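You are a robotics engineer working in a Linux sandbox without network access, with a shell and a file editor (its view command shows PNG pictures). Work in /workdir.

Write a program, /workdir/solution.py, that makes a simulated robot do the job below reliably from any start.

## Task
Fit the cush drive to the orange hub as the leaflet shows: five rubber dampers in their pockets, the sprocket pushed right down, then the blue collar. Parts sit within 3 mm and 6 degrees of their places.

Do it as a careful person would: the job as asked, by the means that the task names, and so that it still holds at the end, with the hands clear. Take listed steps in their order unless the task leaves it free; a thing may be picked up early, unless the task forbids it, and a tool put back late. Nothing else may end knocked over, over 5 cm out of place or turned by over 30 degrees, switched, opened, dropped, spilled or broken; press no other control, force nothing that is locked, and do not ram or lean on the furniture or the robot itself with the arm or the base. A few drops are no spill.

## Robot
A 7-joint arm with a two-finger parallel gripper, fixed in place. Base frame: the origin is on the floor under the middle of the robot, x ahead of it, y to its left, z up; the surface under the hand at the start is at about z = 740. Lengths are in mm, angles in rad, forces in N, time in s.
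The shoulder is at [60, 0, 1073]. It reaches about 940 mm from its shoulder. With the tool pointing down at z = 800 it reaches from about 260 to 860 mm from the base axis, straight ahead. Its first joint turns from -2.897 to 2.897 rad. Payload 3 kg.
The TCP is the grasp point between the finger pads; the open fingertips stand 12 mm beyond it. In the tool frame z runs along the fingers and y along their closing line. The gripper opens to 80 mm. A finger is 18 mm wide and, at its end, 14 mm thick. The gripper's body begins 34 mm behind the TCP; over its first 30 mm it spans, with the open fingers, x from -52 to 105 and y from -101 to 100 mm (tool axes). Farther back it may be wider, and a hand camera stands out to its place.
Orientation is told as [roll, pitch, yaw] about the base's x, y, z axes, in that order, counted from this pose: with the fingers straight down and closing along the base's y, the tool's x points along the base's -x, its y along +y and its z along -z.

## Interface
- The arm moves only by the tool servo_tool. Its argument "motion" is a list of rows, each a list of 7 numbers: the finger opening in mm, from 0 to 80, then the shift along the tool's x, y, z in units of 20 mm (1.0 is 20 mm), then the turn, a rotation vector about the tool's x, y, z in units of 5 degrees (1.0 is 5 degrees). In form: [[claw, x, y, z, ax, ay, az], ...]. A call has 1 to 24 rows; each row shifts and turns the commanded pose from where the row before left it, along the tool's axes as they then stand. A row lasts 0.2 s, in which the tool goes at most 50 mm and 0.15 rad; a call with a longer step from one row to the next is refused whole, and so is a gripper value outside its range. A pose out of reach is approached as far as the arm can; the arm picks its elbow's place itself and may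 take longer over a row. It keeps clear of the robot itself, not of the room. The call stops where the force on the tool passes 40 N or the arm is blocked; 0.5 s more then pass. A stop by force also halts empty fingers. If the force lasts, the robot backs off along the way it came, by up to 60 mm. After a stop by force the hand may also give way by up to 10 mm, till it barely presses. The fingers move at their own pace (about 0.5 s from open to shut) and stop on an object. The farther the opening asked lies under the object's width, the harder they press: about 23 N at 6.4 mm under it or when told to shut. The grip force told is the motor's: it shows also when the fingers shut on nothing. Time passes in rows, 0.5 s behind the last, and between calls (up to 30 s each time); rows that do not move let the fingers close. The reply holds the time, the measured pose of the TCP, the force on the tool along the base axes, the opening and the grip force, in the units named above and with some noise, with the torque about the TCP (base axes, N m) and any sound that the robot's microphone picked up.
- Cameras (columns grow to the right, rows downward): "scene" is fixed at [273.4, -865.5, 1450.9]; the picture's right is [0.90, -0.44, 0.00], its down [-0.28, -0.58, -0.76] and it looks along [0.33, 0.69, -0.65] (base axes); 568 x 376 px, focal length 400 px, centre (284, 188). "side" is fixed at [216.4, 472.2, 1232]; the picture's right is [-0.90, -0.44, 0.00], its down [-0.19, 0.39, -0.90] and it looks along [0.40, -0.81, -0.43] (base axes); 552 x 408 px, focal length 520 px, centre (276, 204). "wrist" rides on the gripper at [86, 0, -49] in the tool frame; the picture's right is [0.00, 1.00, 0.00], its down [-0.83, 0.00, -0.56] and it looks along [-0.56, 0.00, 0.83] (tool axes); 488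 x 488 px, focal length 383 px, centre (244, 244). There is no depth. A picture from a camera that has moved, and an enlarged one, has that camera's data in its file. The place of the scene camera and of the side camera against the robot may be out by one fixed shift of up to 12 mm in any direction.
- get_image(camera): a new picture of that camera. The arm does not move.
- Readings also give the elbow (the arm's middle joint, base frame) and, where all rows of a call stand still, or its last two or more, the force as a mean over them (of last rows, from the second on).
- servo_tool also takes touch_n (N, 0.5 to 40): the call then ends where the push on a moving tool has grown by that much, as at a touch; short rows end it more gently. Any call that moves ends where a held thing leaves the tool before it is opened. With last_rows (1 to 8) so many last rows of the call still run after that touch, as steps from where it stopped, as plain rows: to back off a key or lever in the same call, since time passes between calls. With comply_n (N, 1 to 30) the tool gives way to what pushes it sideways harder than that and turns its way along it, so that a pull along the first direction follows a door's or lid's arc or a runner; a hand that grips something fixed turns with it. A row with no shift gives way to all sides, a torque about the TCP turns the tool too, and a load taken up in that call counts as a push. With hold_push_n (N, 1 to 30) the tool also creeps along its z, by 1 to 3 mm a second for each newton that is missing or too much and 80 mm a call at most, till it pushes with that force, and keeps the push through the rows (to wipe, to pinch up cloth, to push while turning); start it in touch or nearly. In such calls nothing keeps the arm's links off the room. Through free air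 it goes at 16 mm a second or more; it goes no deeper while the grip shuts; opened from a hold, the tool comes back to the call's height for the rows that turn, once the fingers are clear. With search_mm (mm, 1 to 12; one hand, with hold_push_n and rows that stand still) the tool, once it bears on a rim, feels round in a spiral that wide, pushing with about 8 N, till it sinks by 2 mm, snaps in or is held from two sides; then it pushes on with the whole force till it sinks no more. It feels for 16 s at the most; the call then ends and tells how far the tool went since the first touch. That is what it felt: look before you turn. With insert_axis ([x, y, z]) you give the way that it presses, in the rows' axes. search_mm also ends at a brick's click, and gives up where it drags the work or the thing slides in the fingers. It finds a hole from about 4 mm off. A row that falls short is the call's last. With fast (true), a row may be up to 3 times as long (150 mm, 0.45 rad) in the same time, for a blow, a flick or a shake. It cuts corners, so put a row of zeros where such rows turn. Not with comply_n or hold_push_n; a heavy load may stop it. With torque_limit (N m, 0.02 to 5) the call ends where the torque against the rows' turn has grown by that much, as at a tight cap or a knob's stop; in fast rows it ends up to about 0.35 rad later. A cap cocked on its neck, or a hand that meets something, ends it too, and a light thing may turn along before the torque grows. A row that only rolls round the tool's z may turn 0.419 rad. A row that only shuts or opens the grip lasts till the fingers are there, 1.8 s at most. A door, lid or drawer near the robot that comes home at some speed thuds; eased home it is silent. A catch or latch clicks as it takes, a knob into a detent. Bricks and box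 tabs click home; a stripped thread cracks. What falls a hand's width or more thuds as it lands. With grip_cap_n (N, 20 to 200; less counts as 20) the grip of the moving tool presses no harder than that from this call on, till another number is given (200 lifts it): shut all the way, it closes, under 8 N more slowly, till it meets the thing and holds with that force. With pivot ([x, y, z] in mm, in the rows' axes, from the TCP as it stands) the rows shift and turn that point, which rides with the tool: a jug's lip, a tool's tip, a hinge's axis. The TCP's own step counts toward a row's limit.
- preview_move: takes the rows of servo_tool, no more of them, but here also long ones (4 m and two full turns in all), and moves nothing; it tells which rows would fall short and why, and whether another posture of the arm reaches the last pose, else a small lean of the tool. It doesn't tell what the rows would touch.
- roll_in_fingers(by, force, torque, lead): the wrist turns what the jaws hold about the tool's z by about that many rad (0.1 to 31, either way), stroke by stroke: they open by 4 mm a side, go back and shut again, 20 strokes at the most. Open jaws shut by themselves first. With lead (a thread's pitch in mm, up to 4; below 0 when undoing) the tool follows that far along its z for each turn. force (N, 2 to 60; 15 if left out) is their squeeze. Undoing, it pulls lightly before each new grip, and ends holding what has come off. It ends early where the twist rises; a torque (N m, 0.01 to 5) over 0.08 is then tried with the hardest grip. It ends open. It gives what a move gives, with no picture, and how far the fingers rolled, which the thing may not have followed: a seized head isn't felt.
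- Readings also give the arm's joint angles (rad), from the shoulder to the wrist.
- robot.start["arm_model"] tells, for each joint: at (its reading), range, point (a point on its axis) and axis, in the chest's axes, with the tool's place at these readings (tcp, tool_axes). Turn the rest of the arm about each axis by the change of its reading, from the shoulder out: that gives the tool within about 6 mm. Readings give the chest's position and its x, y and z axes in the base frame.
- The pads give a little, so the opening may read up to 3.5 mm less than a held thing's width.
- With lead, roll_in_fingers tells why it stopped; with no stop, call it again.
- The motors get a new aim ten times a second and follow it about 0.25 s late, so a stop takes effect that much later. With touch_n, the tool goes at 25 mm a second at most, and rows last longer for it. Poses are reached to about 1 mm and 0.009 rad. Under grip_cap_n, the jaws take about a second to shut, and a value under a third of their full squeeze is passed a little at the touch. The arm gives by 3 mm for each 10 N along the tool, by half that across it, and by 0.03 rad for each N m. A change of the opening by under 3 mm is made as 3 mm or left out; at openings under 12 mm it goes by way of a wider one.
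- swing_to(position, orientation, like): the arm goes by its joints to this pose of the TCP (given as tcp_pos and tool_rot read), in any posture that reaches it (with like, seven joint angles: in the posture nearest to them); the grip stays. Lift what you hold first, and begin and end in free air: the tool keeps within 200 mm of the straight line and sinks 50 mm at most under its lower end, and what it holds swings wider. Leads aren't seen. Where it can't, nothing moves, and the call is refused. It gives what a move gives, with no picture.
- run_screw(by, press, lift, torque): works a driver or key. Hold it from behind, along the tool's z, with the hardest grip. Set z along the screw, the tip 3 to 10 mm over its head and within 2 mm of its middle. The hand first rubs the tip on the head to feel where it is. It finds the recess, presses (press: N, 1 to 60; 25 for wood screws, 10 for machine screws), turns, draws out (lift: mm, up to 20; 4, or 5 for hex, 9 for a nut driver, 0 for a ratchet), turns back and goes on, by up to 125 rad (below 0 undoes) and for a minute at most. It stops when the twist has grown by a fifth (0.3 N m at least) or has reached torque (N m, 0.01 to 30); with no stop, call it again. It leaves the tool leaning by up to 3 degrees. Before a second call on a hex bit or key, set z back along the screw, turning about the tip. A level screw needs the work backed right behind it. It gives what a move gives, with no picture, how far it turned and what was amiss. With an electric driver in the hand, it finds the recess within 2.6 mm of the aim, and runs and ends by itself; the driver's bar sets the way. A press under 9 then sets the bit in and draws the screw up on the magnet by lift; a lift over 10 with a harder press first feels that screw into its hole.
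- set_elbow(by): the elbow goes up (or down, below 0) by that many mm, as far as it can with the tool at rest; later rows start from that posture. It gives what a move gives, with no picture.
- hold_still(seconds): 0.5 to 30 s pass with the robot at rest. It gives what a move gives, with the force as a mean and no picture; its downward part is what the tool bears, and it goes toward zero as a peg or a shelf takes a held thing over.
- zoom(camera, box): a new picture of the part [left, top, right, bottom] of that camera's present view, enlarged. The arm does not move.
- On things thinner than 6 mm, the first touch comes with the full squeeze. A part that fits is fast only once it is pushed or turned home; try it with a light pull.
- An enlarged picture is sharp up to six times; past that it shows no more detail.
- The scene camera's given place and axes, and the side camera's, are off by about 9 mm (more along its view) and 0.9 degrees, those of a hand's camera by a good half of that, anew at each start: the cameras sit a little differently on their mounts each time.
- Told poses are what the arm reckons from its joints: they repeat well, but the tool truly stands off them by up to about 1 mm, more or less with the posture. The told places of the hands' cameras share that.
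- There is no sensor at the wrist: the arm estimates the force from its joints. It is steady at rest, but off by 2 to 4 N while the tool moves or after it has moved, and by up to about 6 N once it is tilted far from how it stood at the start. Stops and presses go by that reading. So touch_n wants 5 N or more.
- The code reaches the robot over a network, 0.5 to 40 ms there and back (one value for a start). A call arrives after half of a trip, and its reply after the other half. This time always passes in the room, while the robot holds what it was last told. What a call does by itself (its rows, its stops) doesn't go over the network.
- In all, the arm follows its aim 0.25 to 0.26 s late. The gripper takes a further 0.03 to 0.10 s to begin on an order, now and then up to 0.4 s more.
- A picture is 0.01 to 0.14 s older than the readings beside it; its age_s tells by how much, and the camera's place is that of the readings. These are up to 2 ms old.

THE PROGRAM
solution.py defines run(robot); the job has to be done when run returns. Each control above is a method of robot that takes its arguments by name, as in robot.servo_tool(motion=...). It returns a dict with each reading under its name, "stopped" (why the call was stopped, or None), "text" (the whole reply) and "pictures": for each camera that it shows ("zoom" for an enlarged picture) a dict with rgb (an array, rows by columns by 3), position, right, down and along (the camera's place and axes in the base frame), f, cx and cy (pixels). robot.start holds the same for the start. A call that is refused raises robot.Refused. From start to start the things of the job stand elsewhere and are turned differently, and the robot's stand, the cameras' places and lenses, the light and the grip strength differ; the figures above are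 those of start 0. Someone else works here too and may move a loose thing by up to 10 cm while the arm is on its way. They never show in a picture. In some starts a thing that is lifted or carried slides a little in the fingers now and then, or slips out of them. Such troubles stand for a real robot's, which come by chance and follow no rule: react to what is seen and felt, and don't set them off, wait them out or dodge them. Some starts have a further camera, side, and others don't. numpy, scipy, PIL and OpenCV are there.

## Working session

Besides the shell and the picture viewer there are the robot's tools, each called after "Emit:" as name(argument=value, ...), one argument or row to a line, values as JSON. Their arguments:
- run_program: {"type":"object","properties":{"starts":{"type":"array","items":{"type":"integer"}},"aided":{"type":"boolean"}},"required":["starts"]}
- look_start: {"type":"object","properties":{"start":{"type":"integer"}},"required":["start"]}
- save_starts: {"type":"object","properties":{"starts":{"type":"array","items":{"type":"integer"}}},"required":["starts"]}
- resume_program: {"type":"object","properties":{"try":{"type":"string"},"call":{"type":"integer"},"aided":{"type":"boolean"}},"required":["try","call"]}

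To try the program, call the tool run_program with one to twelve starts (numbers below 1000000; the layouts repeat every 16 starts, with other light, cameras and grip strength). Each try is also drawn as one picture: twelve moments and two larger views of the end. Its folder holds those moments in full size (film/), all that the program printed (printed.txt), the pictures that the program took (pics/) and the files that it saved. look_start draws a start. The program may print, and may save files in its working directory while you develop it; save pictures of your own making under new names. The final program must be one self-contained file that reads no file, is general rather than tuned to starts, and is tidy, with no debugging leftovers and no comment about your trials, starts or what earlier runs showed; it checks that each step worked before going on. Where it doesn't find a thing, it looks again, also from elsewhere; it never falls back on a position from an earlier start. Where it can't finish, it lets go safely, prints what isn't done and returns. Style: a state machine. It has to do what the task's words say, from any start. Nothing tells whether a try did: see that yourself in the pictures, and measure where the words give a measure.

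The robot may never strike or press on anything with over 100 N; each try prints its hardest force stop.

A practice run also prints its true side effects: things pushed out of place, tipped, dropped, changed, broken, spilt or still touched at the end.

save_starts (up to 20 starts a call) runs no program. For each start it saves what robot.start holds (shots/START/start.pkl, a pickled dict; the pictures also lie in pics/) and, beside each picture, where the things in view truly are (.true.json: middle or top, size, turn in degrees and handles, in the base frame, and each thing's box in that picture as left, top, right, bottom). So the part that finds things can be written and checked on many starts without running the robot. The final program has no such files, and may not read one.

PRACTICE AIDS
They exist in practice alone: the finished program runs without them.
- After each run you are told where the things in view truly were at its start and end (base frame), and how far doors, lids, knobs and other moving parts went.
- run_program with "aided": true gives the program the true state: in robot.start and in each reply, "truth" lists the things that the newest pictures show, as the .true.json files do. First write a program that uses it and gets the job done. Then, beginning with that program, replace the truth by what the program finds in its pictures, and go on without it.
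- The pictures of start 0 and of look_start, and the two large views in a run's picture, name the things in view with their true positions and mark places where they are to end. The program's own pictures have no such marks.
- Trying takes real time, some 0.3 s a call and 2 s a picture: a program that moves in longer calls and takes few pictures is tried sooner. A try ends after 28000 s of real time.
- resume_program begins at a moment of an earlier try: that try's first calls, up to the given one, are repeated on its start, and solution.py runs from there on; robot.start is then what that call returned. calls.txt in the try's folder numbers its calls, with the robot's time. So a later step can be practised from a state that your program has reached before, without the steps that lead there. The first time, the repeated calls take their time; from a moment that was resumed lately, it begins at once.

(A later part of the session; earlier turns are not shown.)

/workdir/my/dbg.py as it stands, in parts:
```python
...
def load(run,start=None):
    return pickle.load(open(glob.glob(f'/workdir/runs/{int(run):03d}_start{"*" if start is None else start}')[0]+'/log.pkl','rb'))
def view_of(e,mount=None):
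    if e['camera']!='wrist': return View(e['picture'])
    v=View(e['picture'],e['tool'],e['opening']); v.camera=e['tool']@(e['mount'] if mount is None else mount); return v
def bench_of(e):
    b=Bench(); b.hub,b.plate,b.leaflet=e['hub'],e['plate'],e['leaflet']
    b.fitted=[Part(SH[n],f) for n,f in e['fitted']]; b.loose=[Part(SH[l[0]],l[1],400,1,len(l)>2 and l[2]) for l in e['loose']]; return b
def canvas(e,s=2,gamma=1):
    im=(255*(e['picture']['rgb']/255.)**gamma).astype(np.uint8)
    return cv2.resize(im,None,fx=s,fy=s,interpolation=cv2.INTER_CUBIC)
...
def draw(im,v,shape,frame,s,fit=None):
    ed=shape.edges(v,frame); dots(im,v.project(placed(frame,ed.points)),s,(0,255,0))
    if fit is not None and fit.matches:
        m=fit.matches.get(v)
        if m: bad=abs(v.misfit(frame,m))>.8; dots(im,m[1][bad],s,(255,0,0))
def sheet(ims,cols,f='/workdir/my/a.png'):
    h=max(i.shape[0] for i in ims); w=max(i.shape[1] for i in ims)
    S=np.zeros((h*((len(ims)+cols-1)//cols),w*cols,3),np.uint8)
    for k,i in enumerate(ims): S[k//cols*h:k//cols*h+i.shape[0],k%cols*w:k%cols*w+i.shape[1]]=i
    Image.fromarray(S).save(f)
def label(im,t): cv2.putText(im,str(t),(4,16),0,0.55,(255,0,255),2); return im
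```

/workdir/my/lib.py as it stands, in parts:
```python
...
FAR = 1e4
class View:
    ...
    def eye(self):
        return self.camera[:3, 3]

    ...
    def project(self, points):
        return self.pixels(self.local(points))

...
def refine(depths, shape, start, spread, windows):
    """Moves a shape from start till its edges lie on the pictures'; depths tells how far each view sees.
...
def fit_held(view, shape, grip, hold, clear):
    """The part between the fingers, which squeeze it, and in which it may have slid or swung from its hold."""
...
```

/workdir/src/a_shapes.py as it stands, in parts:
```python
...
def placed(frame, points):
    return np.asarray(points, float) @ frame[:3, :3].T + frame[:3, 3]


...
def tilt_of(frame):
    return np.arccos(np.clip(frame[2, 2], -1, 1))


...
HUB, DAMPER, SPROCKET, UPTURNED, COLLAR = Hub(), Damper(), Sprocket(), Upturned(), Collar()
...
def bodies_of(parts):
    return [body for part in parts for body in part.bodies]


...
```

Emit:
run_program(
  starts=[108,109,110,111,112,113,114,115,116,117,118,119],
  aided=true,
)

```text
start 108: the program ran to its end; ended at 439 s after 292 calls; force stops 0; side effects: none; picture: runs/024_start108/film.png
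truly, at the start (base frame, mm): rubber damper middle [516.0, 133.0, 754.0], turned -74.0 degrees; rubber damper middle [763.0, 124.0, 754.0], turned -98.0 degrees; rubber damper middle [524.0, 275.0, 754.0], turned 100.0 degrees; rubber damper middle [603.0, 236.0, 754.0], turned -6.0 degrees; rubber damper middle [764.0, 341.0, 754.0], turned -28.0 degrees; sprocket flange middle [652.0, -71.0, 768.0], turned -77.0 degrees; axle collar middle [749.0, -265.0, 749.0], turned 25.0 degrees
truly, at the end (base frame, mm): rubber damper middle [677.0, 127.0, 818.0], turned 36.0 degrees; rubber damper middle [677.0, 73.0, 818.0], turned -36.0 degrees; rubber damper middle [626.0, 143.0, 818.0], turned 108.0 degrees; rubber damper middle [594.0, 100.0, 818.0], turned 180.0 degrees; rubber damper middle [626.0, 56.0, 818.0], turned -108.0 degrees; sprocket flange middle [640.0, 100.0, 837.0], turned -90.0 degrees; axle collar middle [640.0, 100.0, 874.0], turned 54.0 degrees; leaflet middle [994.0, 153.0, 873.0], turned -75.0 degrees
The cush drive is fitted.
held#109 d sup0.63 d2mm 5deg; held#112 d sup1.00 d1mm 3deg
{'set_aside': 4} real 375

start 109: the program ran to its end; ended at 354 s after 245 calls; force stops 0; side effects: none; picture: runs/024_start109/film.png
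truly, at the start (base frame, mm): rubber damper middle [425.0, 351.0, 754.0], turned -137.0 degrees; rubber damper middle [541.0, 337.0, 754.0], turned 160.0 degrees; rubber damper middle [345.0, 418.0, 754.0], turned 1.0 degrees; rubber damper middle [478.0, 555.0, 754.0], turned -6.0 degrees; rubber damper middle [624.0, 528.0, 754.0], turned -134.0 degrees; sprocket flange middle [778.0, 201.0, 768.0], turned 130.0 degrees; axle collar middle [670.0, 61.0, 749.0], turned -130.0 degrees
truly, at the end (base frame, mm): rubber damper middle [597.0, 243.0, 818.0], turned -135.0 degrees; rubber damper middle [636.0, 321.0, 818.0], turned 81.0 degrees; rubber damper middle [674.0, 283.0, 818.0], turned 9.0 degrees; rubber damper middle [650.0, 234.0, 818.0], turned -63.0 degrees; rubber damper middle [588.0, 297.0, 818.0], turned 154.0 degrees; sprocket flange middle [629.0, 275.0, 837.0], turned 171.0 degrees; axle collar middle [629.0, 276.0, 874.0], turned -115.0 degrees; leaflet middle [814.0, 585.0, 873.0], turned -33.0 degrees
The cush drive is fitted.
fallen#157 d 5v [540.3 337.1 753. ] y160.3 t0.3 | true [541.0, 337.0, 754.0] y160.0 t0
{'examine': 1} real 307

start 110: the program ran to its end; ended at 377 s after 259 calls; force stops 0; side effects: none; picture: runs/024_start110/film.png
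truly, at the start (base frame, mm): rubber damper middle [441.0, 357.0, 754.0], turned -126.0 degrees; rubber damper middle [503.0, 527.0, 754.0], turned 17.0 degrees; rubber damper middle [362.0, 531.0, 754.0], turned -130.0 degrees; rubber damper middle [422.0, 645.0, 754.0], turned 49.0 degrees; rubber damper middle [537.0, 708.0, 754.0], turned -52.0 degrees; sprocket flange middle [756.0, 362.0, 768.0], turned 23.0 degrees; axle collar middle [705.0, 140.0, 749.0], turned -155.0 degrees
truly, at the end (base frame, mm): rubber damper middle [614.0, 412.0, 818.0], turned -63.0 degrees; rubber damper middle [602.0, 498.0, 818.0], turned 81.0 degrees; rubber damper middle [561.0, 420.0, 818.0], turned -135.0 degrees; rubber damper middle [639.0, 460.0, 818.0], turned 10.0 degrees; rubber damper middle [553.0, 474.0, 818.0], turned 153.0 degrees; sprocket flange middle [594.0, 453.0, 837.0], turned 27.0 degrees; axle collar middle [594.0, 453.0, 874.0], turned -140.0 degrees; leaflet middle [844.0, 588.0, 873.0], turned -43.0 degrees
The cush drive is fitted.
held#244 c sup0.63 d0mm 0deg
{'set_aside': 2} real 314

start 111: the program ran to its end; ended at 634 s after 416 calls; force stops 0; side effects: none; picture: runs/024_start111/film.png
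truly, at the start (base frame, mm): rubber damper middle [457.0, 246.0, 754.0], turned 148.0 degrees; rubber damper middle [397.0, 333.0, 754.0], turned -121.0 degrees; rubber damper middle [335.0, 407.0, 754.0], turned 11.0 degrees; rubber damper middle [405.0, 481.0, 754.0], turned -123.0 degrees; rubber damper middle [544.0, 498.0, 754.0], turned -77.0 degrees; sprocket flange middle [578.0, 119.0, 768.0], turned -9.0 degrees; axle collar middle [716.0, -9.0, 749.0], turned 50.0 degrees
truly, at the end (base frame, mm): rubber damper middle [601.0, 357.0, 818.0], turned 81.0 degrees; rubber damper middle [562.0, 279.0, 818.0], turned -135.0 degrees; rubber damper middle [639.0, 318.0, 818.0], turned 9.0 degrees; rubber damper middle [553.0, 332.0, 818.0], turned 153.0 degrees; rubber damper middle [615.0, 270.0, 818.0], turned -63.0 degrees; sprocket flange middle [594.0, 311.0, 837.0], turned 27.0 degrees; axle collar middle [594.0, 311.0, 874.0], turned 65.0 degrees; leaflet middle [872.0, 538.0, 873.0], turned -25.0 degrees
The cush drive is fitted.
held#40 d sup0.99 d3mm 7deg; missed#96 damper; held#112 d sup0.92 d2mm 4deg; after_drop@set_aside#182 damper z829 hub204; fallen#203 d 5v [439.4 360.1 758.7] y-134.8 t89.8 | true [439.0, 360.0, 759.0] y-164.0 t90; after_drop@carry#233 damper z883 hub130; fallen#255 d 5v [547.3 416.3 758.2] y-136.4 t90.1 | true [547.0, 417.0, 759.0] y-28.0 t90; held#267 d sup0.71 d1mm 1deg; fallen#292 d 5v [409.2 462.2 758.4] y-91.4 t90.2 | true [409.0, 463.0, 759.0] y142.0 t90; fallen#357 s 5v [577.6 118.7 767.9] y81.2 t0.2 | true [578.0, 119.0, 768.0] y-9.0 t0
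{'search': 4, 'examine': 4, 'set_aside': 5} real 478

start 112: the program ran to its end; ended at 338 s after 239 calls; force stops 0; side effects: none; picture: runs/024_start112/film.png
truly, at the start (base frame, mm): rubber damper middle [515.0, -94.0, 754.0], turned -168.0 degrees; rubber damper middle [616.0, -54.0, 754.0], turned 144.0 degrees; rubber damper middle [562.0, 58.0, 754.0], turned 48.0 degrees; rubber damper middle [664.0, 41.0, 754.0], turned 25.0 degrees; rubber damper middle [733.0, -80.0, 754.0], turned 129.0 degrees; sprocket flange middle [567.0, -418.0, 768.0], turned -165.0 degrees; axle collar middle [577.0, -563.0, 749.0], turned -63.0 degrees
truly, at the end (base frame, mm): rubber damper middle [628.0, -223.0, 818.0], turned 36.0 degrees; rubber damper middle [544.0, -250.0, 818.0], turned 180.0 degrees; rubber damper middle [575.0, -294.0, 818.0], turned -108.0 degrees; rubber damper middle [627.0, -277.0, 818.0], turned -36.0 degrees; rubber damper middle [575.0, -206.0, 818.0], turned 108.0 degrees; sprocket flange middle [590.0, -250.0, 837.0], turned -162.0 degrees; axle collar middle [590.0, -250.0, 874.0], turned -33.0 degrees; leaflet middle [938.0, -316.0, 873.0], turned -92.0 degrees
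The cush drive is fitted.

{'set_aside': 1} real 294

start 113: the program ran to its end; ended at 412 s after 277 calls; force stops 0; side effects: none; picture: runs/024_start113/film.png
truly, at the start (base frame, mm): rubber damper middle [465.0, 305.0, 754.0], turned -150.0 degrees; rubber damper middle [658.0, 268.0, 754.0], turned 1.0 degrees; rubber damper middle [556.0, 402.0, 754.0], turned 123.0 degrees; rubber damper middle [797.0, 445.0, 754.0], turned 39.0 degrees; rubber damper middle [761.0, 226.0, 754.0], turned 59.0 degrees; sprocket flange middle [448.0, 59.0, 768.0], turned 137.0 degrees; axle collar middle [657.0, -237.0, 749.0], turned -155.0 degrees
truly, at the end (base frame, mm): rubber damper middle [576.0, 106.0, 818.0], turned -108.0 degrees; rubber damper middle [627.0, 177.0, 818.0], turned 36.0 degrees; rubber damper middle [576.0, 194.0, 818.0], turned 108.0 degrees; rubber damper middle [544.0, 150.0, 818.0], turned 180.0 degrees; rubber damper middle [627.0, 123.0, 818.0], turned -36.0 degrees; sprocket flange middle [590.0, 150.0, 837.0], turned 126.0 degrees; axle collar middle [590.0, 150.0, 874.0], turned -125.0 degrees; leaflet middle [922.0, 96.0, 873.0], turned -91.0 degrees
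The cush drive is fitted.

{'set_aside': 3} real 335

start 114: the program ran to its end; ended at 348 s after 245 calls; force stops 0; side effects: none; picture: runs/024_start114/film.png
truly, at the start (base frame, mm): rubber damper middle [364.0, 442.0, 754.0], turned -32.0 degrees; rubber damper middle [475.0, 518.0, 754.0], turned -117.0 degrees; rubber damper middle [246.0, 549.0, 754.0], turned 81.0 degrees; rubber damper middle [384.0, 642.0, 754.0], turned 59.0 degrees; rubber damper middle [491.0, 650.0, 754.0], turned -167.0 degrees; sprocket flange middle [648.0, 234.0, 768.0], turned 35.0 degrees; axle collar middle [816.0, 128.0, 749.0], turned 97.0 degrees
truly, at the end (base frame, mm): rubber damper middle [526.0, 385.0, 818.0], turned -136.0 degrees; rubber damper middle [566.0, 463.0, 818.0], turned 81.0 degrees; rubber damper middle [579.0, 376.0, 818.0], turned -63.0 degrees; rubber damper middle [604.0, 425.0, 818.0], turned 9.0 degrees; rubber damper middle [518.0, 439.0, 818.0], turned 153.0 degrees; sprocket flange middle [559.0, 417.0, 837.0], turned 27.0 degrees; axle collar middle [559.0, 417.0, 874.0], turned 141.0 degrees; leaflet middle [802.0, 654.0, 873.0], turned -59.0 degrees
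The cush drive is fitted.
held#64 d sup1.00 d2mm 4deg; held#68 d sup0.94 d1mm 4deg; held#96 d sup1.00 d1mm 4deg; held#123 d sup1.00 d1mm 3deg; held#147 d sup0.78 d1mm 3deg; held#167 d sup1.00 d1mm 5deg; noinsert#171 damper
{'set_aside': 1} real 291

start 115: the program ran to its end; ended at 383 s after 262 calls; force stops 0; side effects: none; picture: runs/024_start115/film.png
truly, at the start (base frame, mm): rubber damper middle [497.0, -75.0, 754.0], turned 108.0 degrees; rubber damper middle [717.0, -144.0, 754.0], turned -165.0 degrees; rubber damper middle [519.0, 44.0, 754.0], turned 125.0 degrees; rubber damper middle [618.0, 95.0, 754.0], turned 14.0 degrees; rubber damper middle [710.0, 4.0, 754.0], turned 167.0 degrees; sprocket flange middle [440.0, -265.0, 768.0], turned -119.0 degrees; axle collar middle [662.0, -336.0, 749.0], turned -118.0 degrees
truly, at the end (base frame, mm): rubber damper middle [576.0, -244.0, 818.0], turned -108.0 degrees; rubber damper middle [544.0, -201.0, 818.0], turned 180.0 degrees; rubber damper middle [627.0, -173.0, 818.0], turned 36.0 degrees; rubber damper middle [627.0, -227.0, 818.0], turned -36.0 degrees; rubber damper middle [576.0, -157.0, 818.0], turned 108.0 degrees; sprocket flange middle [590.0, -200.0, 837.0], turned -90.0 degrees; axle collar middle [590.0, -200.0, 874.0], turned -118.0 degrees; leaflet middle [926.0, -142.0, 873.0], turned -74.0 degrees
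The cush drive is fitted.

{'search': 2, 'set_aside': 2} real 320

start 116: the program ran to its end; ended at 343 s after 236 calls; force stops 0; side effects: none; picture: runs/024_start116/film.png
truly, at the start (base frame, mm): rubber damper middle [462.0, -99.0, 754.0], turned 88.0 degrees; rubber damper middle [692.0, -189.0, 754.0], turned 179.0 degrees; rubber damper middle [441.0, 34.0, 754.0], turned -45.0 degrees; rubber damper middle [541.0, 16.0, 754.0], turned 1.0 degrees; rubber damper middle [639.0, 36.0, 754.0], turned 103.0 degrees; sprocket flange middle [592.0, -389.0, 768.0], turned 113.0 degrees; axle collar middle [545.0, -549.0, 749.0], turned 95.0 degrees
truly, at the end (base frame, mm): rubber damper middle [544.0, -200.0, 818.0], turned -180.0 degrees; rubber damper middle [627.0, -173.0, 818.0], turned 36.0 degrees; rubber damper middle [576.0, -243.0, 818.0], turned -108.0 degrees; rubber damper middle [627.0, -227.0, 818.0], turned -37.0 degrees; rubber damper middle [576.0, -157.0, 818.0], turned 108.0 degrees; sprocket flange middle [590.0, -200.0, 837.0], turned 126.0 degrees; axle collar middle [590.0, -200.0, 874.0], turned 125.0 degrees; leaflet middle [901.0, -175.0, 873.0], turned -94.0 degrees
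The cush drive is fitted.
held#146 d sup0.70 d1mm 2deg
{'set_aside': 1} real 302

start 117: the program ran to its end; ended at 365 s after 251 calls; force stops 0; side effects: none; picture: runs/024_start117/film.png
truly, at the start (base frame, mm): rubber damper middle [399.0, 239.0, 754.0], turned -148.0 degrees; rubber damper middle [408.0, 461.0, 754.0], turned -123.0 degrees; rubber damper middle [324.0, 434.0, 754.0], turned 48.0 degrees; rubber damper middle [279.0, 571.0, 754.0], turned -97.0 degrees; rubber damper middle [573.0, 532.0, 754.0], turned 68.0 degrees; sprocket flange middle [684.0, 307.0, 768.0], turned 59.0 degrees; axle collar middle [583.0, 137.0, 749.0], turned 123.0 degrees
truly, at the end (base frame, mm): rubber damper middle [530.0, 427.0, 818.0], turned 81.0 degrees; rubber damper middle [491.0, 350.0, 818.0], turned -136.0 degrees; rubber damper middle [569.0, 389.0, 818.0], turned 8.0 degrees; rubber damper middle [482.0, 403.0, 818.0], turned 153.0 degrees; rubber damper middle [544.0, 341.0, 818.0], turned -63.0 degrees; sprocket flange middle [523.0, 382.0, 837.0], turned 27.0 degrees; axle collar middle [523.0, 382.0, 874.0], turned 138.0 degrees; leaflet middle [757.0, 637.0, 873.0], turned -37.0 degrees
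The cush drive is fitted.

{'set_aside': 2} real 317

start 118: the program ran to its end; ended at 343 s after 237 calls; force stops 0; side effects: none; picture: runs/024_start118/film.png
truly, at the start (base frame, mm): rubber damper middle [446.0, -28.0, 754.0], turned 13.0 degrees; rubber damper middle [593.0, 53.0, 754.0], turned 104.0 degrees; rubber damper middle [413.0, 75.0, 754.0], turned 47.0 degrees; rubber damper middle [561.0, 223.0, 754.0], turned -174.0 degrees; rubber damper middle [732.0, 63.0, 754.0], turned 162.0 degrees; sprocket flange middle [682.0, -289.0, 768.0], turned 39.0 degrees; axle collar middle [528.0, -358.0, 749.0], turned -94.0 degrees
truly, at the end (base frame, mm): rubber damper middle [627.0, -73.0, 818.0], turned 36.0 degrees; rubber damper middle [576.0, -56.0, 818.0], turned 109.0 degrees; rubber damper middle [627.0, -127.0, 818.0], turned -37.0 degrees; rubber damper middle [544.0, -100.0, 818.0], turned -179.0 degrees; rubber damper middle [576.0, -144.0, 818.0], turned -107.0 degrees; sprocket flange middle [590.0, -100.0, 837.0], turned 54.0 degrees; axle collar middle [590.0, -100.0, 874.0], turned -64.0 degrees; leaflet middle [932.0, -75.0, 873.0], turned -93.0 degrees
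The cush drive is fitted.
after_drop@carry#93 damper z872 hub104
{'search': 1} real 297

start 119: the program ran to its end; ended at 403 s after 262 calls; force stops 0; side effects: none; picture: runs/024_start119/film.png
truly, at the start (base frame, mm): rubber damper middle [511.0, -42.0, 754.0], turned -93.0 degrees; rubber damper middle [624.0, -41.0, 754.0], turned 67.0 degrees; rubber damper middle [462.0, 65.0, 754.0], turned 60.0 degrees; rubber damper middle [554.0, 67.0, 754.0], turned 25.0 degrees; rubber damper middle [685.0, 91.0, 754.0], turned 169.0 degrees; sprocket flange middle [645.0, -362.0, 768.0], turned -15.0 degrees; axle collar middle [468.0, -455.0, 749.0], turned -142.0 degrees
truly, at the end (base frame, mm): rubber damper middle [628.0, -123.0, 818.0], turned 36.0 degrees; rubber damper middle [544.0, -150.0, 818.0], turned -180.0 degrees; rubber damper middle [576.0, -194.0, 818.0], turned -108.0 degrees; rubber damper middle [627.0, -177.0, 818.0], turned -36.0 degrees; rubber damper middle [576.0, -106.0, 818.0], turned 108.0 degrees; sprocket flange middle [590.0, -150.0, 837.0], turned -18.0 degrees; axle collar middle [590.0, -150.0, 874.0], turned -111.0 degrees; leaflet middle [911.0, -31.0, 873.0], turned -98.0 degrees
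The cush drive is fitted.
fallen#160 d 5v [511.2 -41.8 753.8] y-92.7 t0.1 | true [511.0, -42.0, 754.0] y-93.0 t0
{'examine': 1, 'set_aside': 1} real 358
```

```bash
cd /workdir/my; ls ../runs/024_start110 ../runs/024_start110/film; cat > t1.py <<'E'
from dbg import *
ims=[]
for r,s,n,shape in ((24,110,244,COLLAR),(23,101,373,COLLAR),(24,108,109,DAMPER),(24,116,146,DAMPER)):
    L=load(r,s)
    e=[x for x in L if x['n']==n][0]; v=view_of(e); b=bench_of(e); grip=shape.grips[e['grip'][1]]
    clear=v.clear(bodies_of(p for p in b.fitted+b.loose if p.shape is shape))
    f=fit_held(v,shape,grip,e['hold'],clear); sq=np.eye(4); sq[:3,:3]-=np.outer(grip.axis,grip.axis)*shape.softness*(1-v.opening/grip.width)
    f=refine({v:FAR*clear},shape,f.frame@sq,(3,3,3,.1,.1,1e-4),(2,))
    c=v.project(placed(f.frame,shape.middle)).astype(int); s=3 if shape is COLLAR else 2; h=300//s
    im=canvas(e,s,.6); draw(im,v,shape,f.frame,s,f); ims.append(label(im[(c[1]-h)*s:(c[1]+h)*s,(c[0]-h)*s:(c[0]+h)*s].copy(),'%d %.2f t%.0f'%(n,f.support,np.degrees(tilt_of(f.frame)))))
sheet(ims,2)
E
python3 t1.py
```

```text
../runs/024_start110:
calls.txt
film
film.png
log.pkl
log.txt
pics
printed.txt
solution.py

../runs/024_start110/film:
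00_0s.png
01_19s.png
02_44s.png
03_69s.png
04_89s.png
05_113s.png
06_135s.png
07_175s.png
08_210s.png
09_265s.png
10_312s.png
11_377s.png
```

View /workdir/my/a.png

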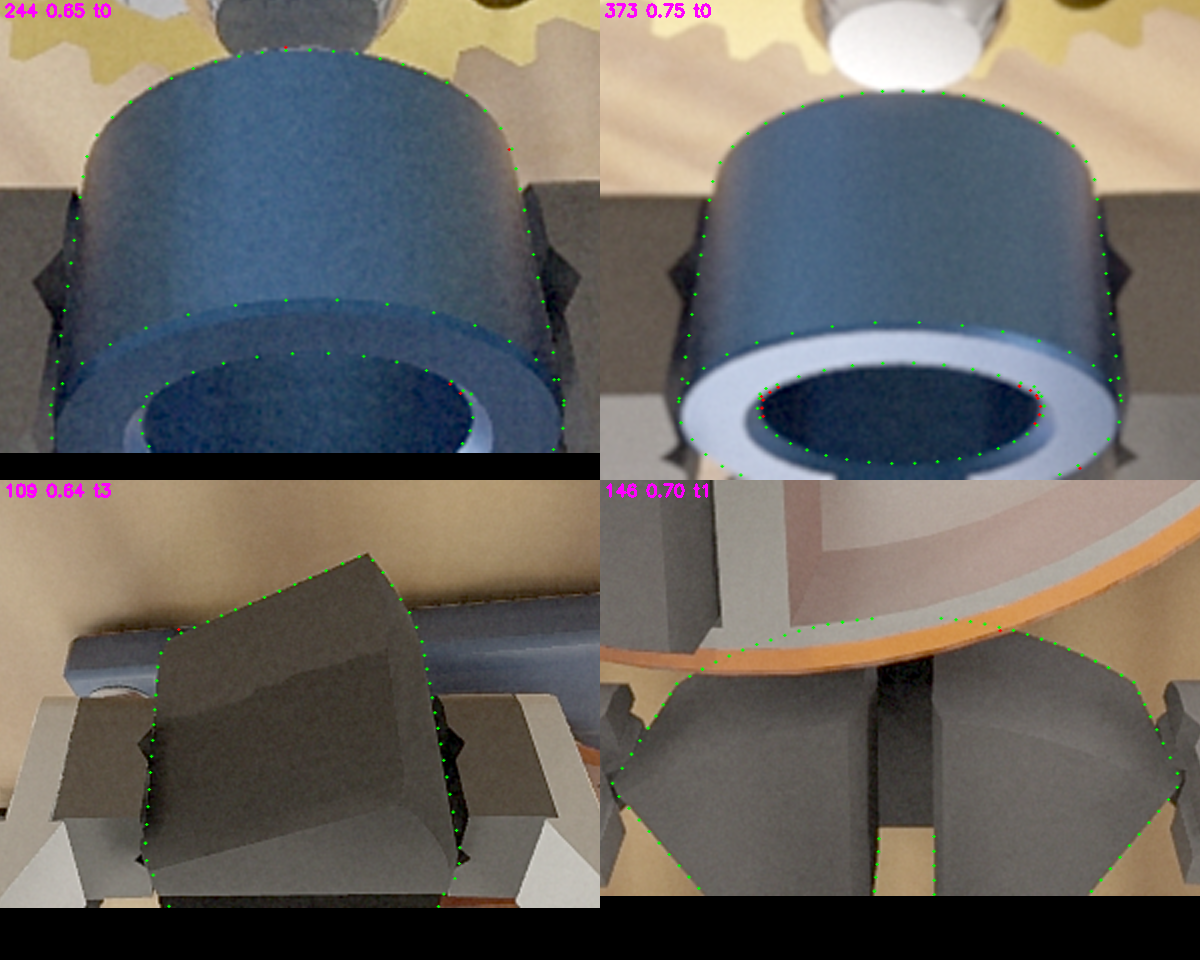

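View /workdir/runs/024_start110/film.png

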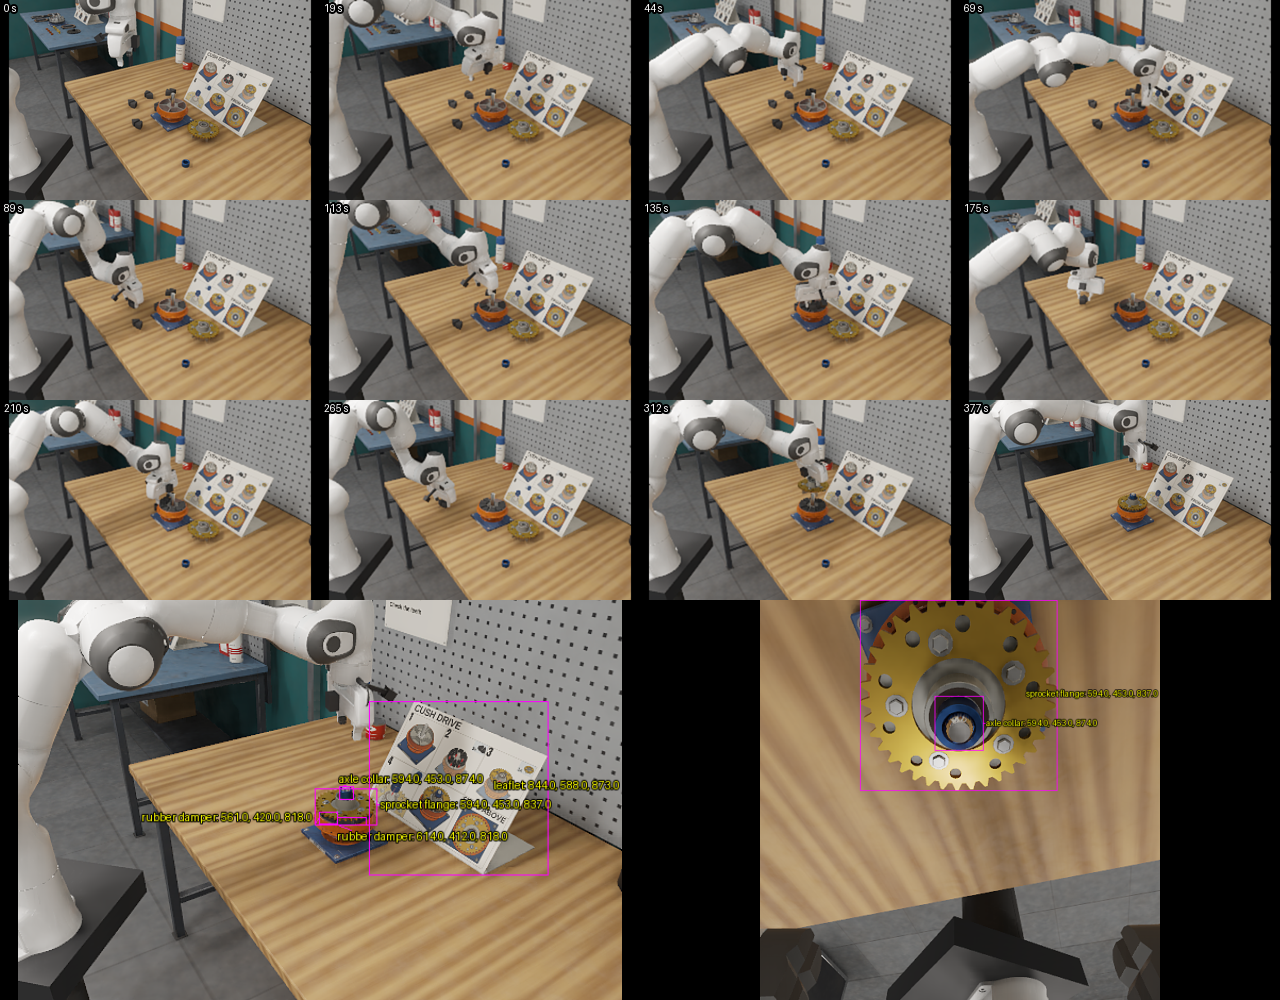

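```bash
cd /workdir && wc -l src/*.py build.py && cat build.py && cat src/a_shapes.py
```

```text
  462 src/a_shapes.py
  454 src/b_vision.py
  190 src/c_arm.py
  295 src/d_bench.py
  418 src/e_job.py
   97 src/z_dev.py
    9 build.py
 1925 total
import sys,glob
parts=sorted(glob.glob('/workdir/src/[a-e]_*.py'))
text=''.join(('\n\n' if 'b_vision' in p else '')+open(p).read() for p in parts)
open('/workdir/my/lib.py','w').write(text)
if 'final' not in sys.argv:
    text+=open('/workdir/src/z_dev.py').read()
    for extra in sys.argv[1:]: text+=open(extra).read()
open('/workdir/solution.py','w').write(text)
compile(text,'solution.py','exec'); print(len(text.splitlines()),'lines')
"""Fits the cush drive to its hub: five dampers, the sprocket, then the collar.

The parts are found by fitting their known shapes to the hand camera's pictures.
Lengths are in mm, angles in rad, forces in N; a pose is a 4 x 4 matrix.
"""
import heapq
import itertools
from collections import Counter
from contextlib import suppress
from dataclasses import dataclass
from functools import cached_property, lru_cache

import cv2
import numpy as np
from numpy.linalg import inv, norm
from scipy.ndimage import map_coordinates
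from scipy.spatial import ConvexHull
from scipy.spatial.transform import Rotation

# ------------------------------------------------------------------ geometry

TURN = 2 * np.pi
SECTOR = TURN / 5
UP = np.array([0.0, 0.0, 1.0])
FINGERS_DOWN = np.diag([-1.0, 1.0, -1.0, 1.0])


def pose(xyz=(0, 0, 0), yaw=0.0, pitch=0.0, roll=0.0):
    (cr, cp, cy), (sr, sp, sy) = np.cos([roll, pitch, yaw]), np.sin([roll, pitch, yaw])
    return np.array([[cy * cp, cy * sp * sr - sy * cr, cy * sp * cr + sy * sr, xyz[0]],
                     [sy * cp, sy * sp * sr + cy * cr, sy * sp * cr - cy * sr, xyz[1]],
                     [-sp, cp * sr, cp * cr, xyz[2]],
                     [0, 0, 0, 1]])


def placed(frame, points):
    return np.asarray(points, float) @ frame[:3, :3].T + frame[:3, 3]


def shifted(frame, by):
    result = frame.copy()
    result[:3, 3] += by
    return result


def raised(frame, height):
    return shifted(frame, height * UP)


def nudged(frame, twist, about=(0, 0, 0)):
    """The frame shifted by twist[:3] and turned by twist[3:] about a point of its own."""
    result = frame.copy()
    result[:3, :3] = cv2.Rodrigues(np.array(twist[3:], float))[0] @ frame[:3, :3]
    result[:3, 3] += placed(frame, about) - placed(result, about) + twist[:3]
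    return result


def twist_between(start, end):
    turn = Rotation.from_matrix(end[:3, :3] @ start[:3, :3].T).as_rotvec()
    return np.r_[end[:3, 3] - start[:3, 3], turn]


def alike(first, second, distance, angle):
    twist = twist_between(first, second)
    return norm(twist[:3]) < distance and norm(twist[3:]) < angle


def wrapped(angle):
    return (angle + np.pi) % TURN - np.pi


def heading(vector):
    return np.arctan2(vector[1], vector[0])


def tilt_of(frame):
    return np.arccos(np.clip(frame[2, 2], -1, 1))


def unit(vectors):
    return vectors / (norm(vectors, axis=-1, keepdims=True) + 1e-12)


def circle(radius, z=0.0, angles=24, centre=(0, 0)):
    """Points on a level circle, at the given angles or at that many even steps."""
    if np.isscalar(angles):
        angles = np.arange(angles) * TURN / angles
    return np.stack([centre[0] + radius * np.cos(angles), centre[1] + radius * np.sin(angles),
                     np.full(len(angles), float(z))], 1)


class Solid:
    """A convex body."""

    def __init__(self, corners):
        self.corners = np.array(corners, float)
        self.low, self.high = self.corners.min(0), self.corners.max(0)

    @cached_property
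    def planes(self):
        return np.unique(ConvexHull(self.corners).equations.round(5), axis=0)

    def distance(self, points, limit):
        """A lower bound of the distance to the nearest of the points, capped at limit."""
        near = points[((points > self.low - limit) & (points < self.high + limit)).all(1)]
        if not len(near):
            return limit
        return min(limit, (near @ self.planes[:, :3].T + self.planes[:, 3]).max(1).min())

    def skin(self, spacing):
        """Points all over the surface, about that far apart."""
        points = []
        for triangle in self.corners[ConvexHull(self.corners).simplices]:
            count = int(norm(triangle - np.roll(triangle, 1, 0), axis=1).max() / spacing) + 1
            weights = [(i, j, count - i - j) for i in range(count + 1) for j in range(count + 1 - i)]
            points.append(np.array(weights) @ triangle / count)
        points = np.vstack([self.corners] + points)
        return points[np.unique(np.round(points / spacing), axis=0, return_index=True)[1]]

    def scatter(self, count):
        """Points spread evenly by area over the surface, and the way out at each."""
        hull = ConvexHull(self.corners)
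        triangles = self.corners[hull.simplices]
        areas = np.cumsum(norm(np.cross(*np.diff(triangles, axis=1).swapaxes(0, 1)), axis=1))
        which = np.searchsorted(areas, (np.arange(count) + 0.5) / count * areas[-1])
        weights = np.random.default_rng(0).dirichlet((1, 1, 1), count)
        return (weights[:, None] @ triangles[which])[:, 0], hull.equations[which, :3]


def block(xs, ys, zs):
    return Solid(list(itertools.product(xs, ys, zs)))


def drum(radius, low, high, centre=(0, 0), sides=24):
    return Solid(np.vstack([circle(radius, z, sides, centre) for z in (low, high)]))


def prism(profile, ys):
    return Solid([(x, y, z) for x, z in profile for y in ys])


# -------------------------------------------------------------------- shapes

# Colour weights that grow from the inside of an edge to its outside; EITHER takes any contrast.
BRIGHTER = np.array([0.5, 0.35, 0.15])
REDDER = np.array([0.7, 0.0, -0.7])
GOLDER = np.array([0.2, 0.6, -0.8])
EITHER = np.zeros(3)


class Edges:
    """Points on a shape's edges, with the way out across each edge and its colour cue."""

    def __init__(self, points, outward, tangents, cue):
        self.points, self.outward, self.tangents = points, outward, tangents
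        self.cues = np.broadcast_to(cue, points.shape)

    @classmethod
    def level(cls, points, outward, cue):
        outward = np.broadcast_to(outward, points.shape)
        return cls(points, outward, np.cross(UP, outward), cue)

    @classmethod
    def ring(cls, radius, z, angles, cue, centre=(0, 0)):
        return cls.level(circle(radius, z, angles, centre), circle(1, 0, angles), cue)

    @classmethod
    def joined(cls, pieces):
        return cls(*(np.vstack([getattr(piece, name) for piece in pieces])
                     for name in ("points", "outward", "tangents", "cues")))

    def only(self, keep):
        return Edges(self.points[keep], self.outward[keep], self.tangents[keep], self.cues[keep])

    def turned(self, yaw):
        frame = pose(yaw=yaw)
        return Edges(*(placed(frame, a) for a in (self.points, self.outward, self.tangents)), self.cues)


def outline(view, frame, solids, cue):
    """The edges along which these solids stand out from their background."""
    eye = placed(inv(frame), view.eye)
    pieces = []
    for solid in solids:
        pixels = view.project(placed(frame, solid.corners))
        order = cv2.convexHull(pixels.astype(np.float32), returnPoints=False)[:, 0]
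        closed = np.r_[order, order[0]]
        run = np.r_[0, np.cumsum(norm(np.diff(pixels[closed], axis=0), axis=1))]
        marks = (np.arange(70) + 0.5) * run[-1] / 70
        side = np.searchsorted(run, marks) - 1
        tangents = np.diff(solid.corners[closed], axis=0)[side]
        share = (marks - run[side]) / np.diff(run)[side]
        points = solid.corners[closed[side]] + share[:, None] * tangents
        outward = unit(np.cross(tangents, points - eye))
        outward *= np.sign(((points - solid.corners.mean(0)) * outward).sum(1))[:, None]
        others = [(frame, other) for other in solids if other is not solid]
        free = view.outside(others, placed(frame, points), 2)
        pieces.append(Edges(points, outward, unit(tangents), cue).only(free))
    return Edges.joined(pieces)


@dataclass(frozen=True)
class Grip:
    """Where the pads' middle goes on a part and the line they close along; fits: good for fitting it."""
    point: tuple
    axis: tuple
    width: float
    opening: float
    fits: bool


@dataclass(frozen=True)
class Fitting:
    """How a part goes in. Heights are over its seat; the push is made with the fingertips."""
    mouth: float
    release: float
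    touch: float
    push_point: tuple
    push_opening: float


class Hub:
    """Origin: the middle of the top face; x runs along a rib."""
    colour, cue, grey_radius = "orange", REDDER, 67.42
    rim = np.vstack([circle(71, -12, 36), circle(75, -22, 36)])
    middle = (0, 0, 0)
    height = 84.0
    pocket_depth = 20.0
    axle_height = 66.0
    axle = Solid(np.vstack([drum(10, 0, 61).corners, circle(7, axle_height)]))
    body = [drum(71.5, -25, 0), drum(79.5, -26, -21), drum(62, -72, -26)]

    def __init__(self):
        pocket = [Edges.ring(65.25, 0, np.linspace(-0.5, 0.5, 12), EITHER),
                  Edges.level(np.linspace((26.5, -12, 0), (26.5, 12, 0), 6), (1, 0, 0), EITHER)]
        for side in (-1, 1):
            rib = np.linspace((36, -3.08 * side, 0), (62, -3.08 * side, 0), 7)
            pocket.append(Edges.level(rib, (0, 1, 0), EITHER).turned(side * SECTOR / 2))
        self.spokes = Edges.joined([Edges.joined(pocket).turned((k + 0.5) * SECTOR) for k in range(5)])
        self.seam = Edges.ring(self.grey_radius, 0, 120, self.cue)
        self.flange = Edges.ring(79.0, -25.3, 120, -REDDER)

    def edges(self, view, frame):
        eye = placed(inv(frame), view.eye)
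        facing = (unit(eye - self.flange.points) * self.flange.outward).sum(1) > 0.15
        edges = Edges.joined([self.spokes, self.seam, self.flange.only(facing)])
        return edges.only(view.outside([(frame, self.axle)], placed(frame, edges.points), 4))


class Damper:
    """Origin: the middle of the underside; x points to the round outer face."""
    name, colour = "damper", "dark"
    middle = (0, 0, 14)
    height = 28.0
    cell = 1.5
    yaws = np.arange(36) * TURN / 36
    seat_radius = 46.0
    count, lean, softness = 5, 0.175, 0.62
    grips = (Grip((8.5, 0, 26), (0, 1, 0), 70.4, 80, True), Grip((8.5, 0, 16), (0, 1, 0), 70.4, 80, False),
             *(Grip((0, y, 19), (1, 0, 0), 38, 56, False) for y in (0, -9, 9)),
             *(Grip((5, y, 14), (0, 0, 1), 28, 46, False) for y in (0, -18, 18)))
    rests = (((0, 0, -1), 0), ((1, 0, 0), 1), ((-1, 0, 0), 1), ((0, 0, 1), 2),
             ((-0.588, 0.809, 0), 2), ((-0.588, -0.809, 0), 2))
    fitting = Fitting(24, 15.5, 8, (4, 0, 28), 14)

    def __init__(self):
        lobe = np.vstack([self.section(z, inset)
                          for z, inset in ((0, 1.2), (3, 0), (26, 0), (28, 1.2))])
        self.solids = [Solid(lobe), Solid(lobe * (1, -1, 1)), block((-16, 16), (-5.8, 5.8), (0, 3))]
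        self.coloured, self.uncoloured = self.solids, []
        self.dots, self.normals = Solid(np.vstack([lobe, lobe * (1, -1, 1)])).scatter(240)

    def section(self, z, inset):
        inner, outer, rib, slot = 27 + inset, 64.9 - inset, 3.54 + inset, 4.52 + inset
        half = SECTOR / 2
        arc = np.linspace(half - np.arcsin(rib / outer), np.arcsin(slot / outer), 6)
        flat = [(inner, slot, z), (inner, (inner * np.sin(half) - rib) / np.cos(half), z)]
        return np.vstack([flat, circle(outer, z, arc)]) - (self.seat_radius, 0, 0)

    def edges(self, view, frame):
        edges = outline(view, frame, self.solids, BRIGHTER)
        edges.cues = np.where(edges.points[:, 2:] > 27.5, EITHER, edges.cues)
        return edges.only(np.abs(edges.points[:, 1]) > 4.4)

    def seats(self, hub):
        seat = pose((self.seat_radius, 0, -Hub.pocket_depth))
        return [hub @ pose(yaw=(k + 0.5) * SECTOR) @ seat for k in range(5)]


class Sprocket:
    """Origin: on the axis, level with the vanes' lower ends; x points to a bolt."""
    name, colour = "sprocket", "gold"
    middle = (0, 0, 34)
    height = 56.0
    cell = 1.5
    yaws = np.arange(18) * SECTOR / 18
    seat_level = -15.3
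    count, lean, softness = 1, 0.0, 0.0
    grips = tuple(Grip((0, 0, 52.5), tuple(axis), 50, 62, True) for axis in circle(1, 0, 20)[:10])
    rests = (((0, 0, -1), 0),)
    fitting = Fitting(80, 20, 15, (0, 0, 56), 27)

    def __init__(self):
        bolts, holes = circle(47, 0, 5), circle(57, 0, (np.arange(10) + 0.5) * TURN / 10)
        self.boss = drum(25, 29, 56)
        self.heads = [drum(5.5, 36, 41, bolt, 8) for bolt in bolts]
        self.solids = [drum(74, 24, 35), drum(62, 0, 24), self.boss] + self.heads
        self.coloured = [drum(70.5, 30, 34)]
        self.uncoloured = [self.boss, drum(36, 33.9, 34)]
        self.uncoloured += [drum(8.4, 34, 35, bolt) for bolt in bolts]
        self.uncoloured += [drum(5, 33.9, 34, hole) for hole in holes]
        dots = np.vstack([circle(radius, 34, radius) for radius in (40, 47, 56, 63, 70)])
        self.dots = dots[[min(solid.distance(dot[None], 1) for solid in self.uncoloured) > 0.5 for dot in dots]]
        self.normals = np.tile(UP, (len(self.dots), 1))
        self.top = Edges.joined([Edges.ring(10.25, 56, 24, BRIGHTER), Edges.ring(15.93, 56, 40, -BRIGHTER),
                                 Edges.ring(21.4, 56, 50, BRIGHTER)])
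        self.face = Edges.joined([Edges.ring(8.6, 35.2, 16, GOLDER, bolt) for bolt in bolts]
                                 + [Edges.ring(5, 34.75, 12, EITHER, hole) for hole in holes])

    def edges(self, view, frame):
        standing = [(frame, solid) for solid in [self.boss] + self.heads]
        seen = view.outside(standing, placed(frame, self.face.points), 2)
        edges = Edges.joined([self.top, self.face.only(seen)])
        return edges.only(unit(placed(inv(frame), view.eye) - edges.points)[:, 2] > 0.3)

    def seats(self, hub):
        return [hub @ pose((0, 0, self.seat_level), k * SECTOR) for k in range(5)]


class Upturned:
    """The sprocket on its back. Origin: the middle of its flange; x runs along a vane."""
    colour, cue, grey_radius = "gold", GOLDER, 62.0
    rim = circle(66, -6, 36)
    middle = (0, 0, 0)
    height = 32.0
    grip = Grip((51, 0, 14), (0, 1, 0), 8, 30, False)

    def __init__(self):
        vane = np.vstack([block((30, 60), (-4, 4), (0, 18)).corners, block((30, 60), (-2.5, 2.5), (24,)).corners])
        self.vanes = [Solid(placed(pose(yaw=k * SECTOR), vane)) for k in range(5)]
        self.solids = [drum(73, -10, -6), drum(62, -6, 0), drum(25, -self.height, -10)] + self.vanes
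        self.spokes = Edges.joined([
            Edges.level(np.linspace((33, y, z), (57, y, z), 6), (0, 1, 0), EITHER).turned(k * SECTOR)
            for y, z in ((-2.5, 24), (2.5, 24), (-4, 0), (4, 0)) for k in range(5)])
        self.rings = Edges.joined([Edges.ring(self.grey_radius, 0, 120, self.cue), Edges.ring(10.4, 8, 24, BRIGHTER)])

    def edges(self, view, frame):
        seen = view.outside([(frame, vane) for vane in self.vanes], placed(frame, self.rings.points), 2)
        return Edges.joined([self.spokes, self.rings.only(seen)])


class Collar:
    """Origin: the middle of the lower end."""
    name, colour = "collar", "blue"
    middle = (0, 0, 9)
    height = 18.0
    cell = 1.0
    yaws = (0.0,)
    seat_level = Sprocket.seat_level + Sprocket.height
    count, lean, softness = 1, 0.0, 0.0
    grips = tuple(Grip((0, 0, 12), tuple(axis), 32, 52, True) for axis in circle(1, 0, 24)[:12])
    rests = (((0, 0, -1), 0), ((0, 0, 1), 0), *((tuple(side), 1) for side in circle(1, 0, 24)))
    fitting = Fitting(30, 16, 10, (0, 0, 18), 24)

    def __init__(self):
        rings = ((15.3, 0), (16, 0.7), (16, 17.3), (15.3, 18))
        self.solids = [Solid(np.vstack([circle(radius, z, 32) for radius, z in rings]))]
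        self.coloured, self.uncoloured = [drum(16, 14, 18)], [drum(8, 17.9, 18)]
        self.dots, self.normals = self.solids[0].scatter(120)

    def edges(self, view, frame):
        """The outline, the rim of the end that faces the camera, and the two ends of the bore."""
        eye, radial = placed(inv(frame), view.eye) - self.middle, circle(1, 0, 36)
        end, toward, steep = np.sign(eye[2]) * UP, radial @ unit(eye), abs(unit(eye)[2])
        outer = outline(view, frame, self.solids, REDDER)
        outer.cues = np.where((outer.points - self.middle) @ end[:, None] < 8, EITHER, outer.cues)
        if steep < 0.4:
            return outer
        lip = 1.2 * (toward > steep)[:, None] * (radial + end)
        through = norm((10.4 * radial + (eye - 10.4 * radial) * 15.6 / (abs(eye[2]) + 7.8))[:, :2], axis=1) < 9.9
        return Edges.joined([outer,
                             Edges.level(self.middle + 16 * radial + 8.3 * end, radial, REDDER).only(toward > 0.15),
                             Edges.level(self.middle + 10.4 * radial + 7.8 * end + lip, -radial, REDDER),
                             Edges.level(self.middle + 10.4 * radial - 7.8 * end, -radial, EITHER).only(through)])

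    def seats(self, hub):
        return [hub @ pose((0, 0, self.seat_level), k * TURN / 12) for k in range(12)]


HUB, DAMPER, SPROCKET, UPTURNED, COLLAR = Hub(), Damper(), Sprocket(), Upturned(), Collar()

# The jig's plate has its origin on the bench under the hub, the leaflet at the middle of its foot.
PLATE = [block((-81, 81), (-81, 81), (0, 12))] + [
    drum(7, 12, 19, corner, 8) for corner in itertools.product((-69, 69), repeat=2)]
LEAFLET = prism([(-8, 0), (141, 274), (200, 0)], (-220, 220))

PAD_MIDDLE = (0, 0, 3)
FINGERTIP = 12.0
HAND = [block((-20, 20), (-101, 101), (-110, -34)),
        block((-53, -28), (-16, 16), (-82, -44)),
        prism([(73, -62), (95, -49), (111, -70), (91, -84)], (-16, 16)),
        prism([(22, -87), (22, -100), (82, -78), (80, -68)], (-7, 7))]
WRIST = drum(90, -300, -110, sides=12)
HAND_SKIN = np.vstack([solid.skin(7) for solid in HAND] + [WRIST.skin(20)])
HAND_CORNERS = np.vstack([solid.corners for solid in HAND + [WRIST]])
CAMERA_MOUNT = pose((86, 0, -49), pitch=-0.5975) @ pose(yaw=np.pi / 2)


@lru_cache(maxsize=None)
def fingers(opening):
    tip = prism([(-9, -6), (9, -6), (9, 10), (7, 12), (-7, 12), (-9, 10)], (0, 14)).corners
    shank = np.vstack([block((-10, 10), (8, 14.5), (-6,)).corners,
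                       block((-11.5, 11.5), (11, 26), (-34, -22)).corners])
    return [Solid((corners + (0, opening / 2, 0)) * (1, side, 1))
            for corners in (tip, shank) for side in (-1, 1)]


@lru_cache(maxsize=None)
def hand_skin(opening):
    return np.vstack([HAND_SKIN] + [solid.skin(4) for solid in fingers(opening)])


@lru_cache(maxsize=None)
def part_skin(shape):
    return np.vstack([solid.skin(6) for solid in shape.solids])


def hand_pose(point, yaw, lean=0.0, roll=0.0):
    """The tool with the pads' middle at the point, leaning by lean toward its camera's side."""
    frame = pose(point, yaw, roll=roll) @ pose(pitch=-lean) @ FINGERS_DOWN
    return shifted(frame, -frame[:3, :3] @ PAD_MIDDLE)


def fingertips(opening):
    return np.vstack([solid.corners for solid in fingers(opening)[:2]])


@dataclass(eq=False)
class Part:
    shape: object
    frame: np.ndarray
    seen_from: float = np.inf
    support: float = 0.0
    examined: bool = False

    @property
    def middle(self):
        return placed(self.frame, self.shape.middle)

    @property
    def bodies(self):
        return [(self.frame, solid) for solid in self.shape.solids]


def bodies_of(parts):
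    return [body for part in parts for body in part.bodies]


def turned_over(shape, frame):
    return frame @ pose((0, 0, 2 * shape.middle[2]), roll=np.pi)
```

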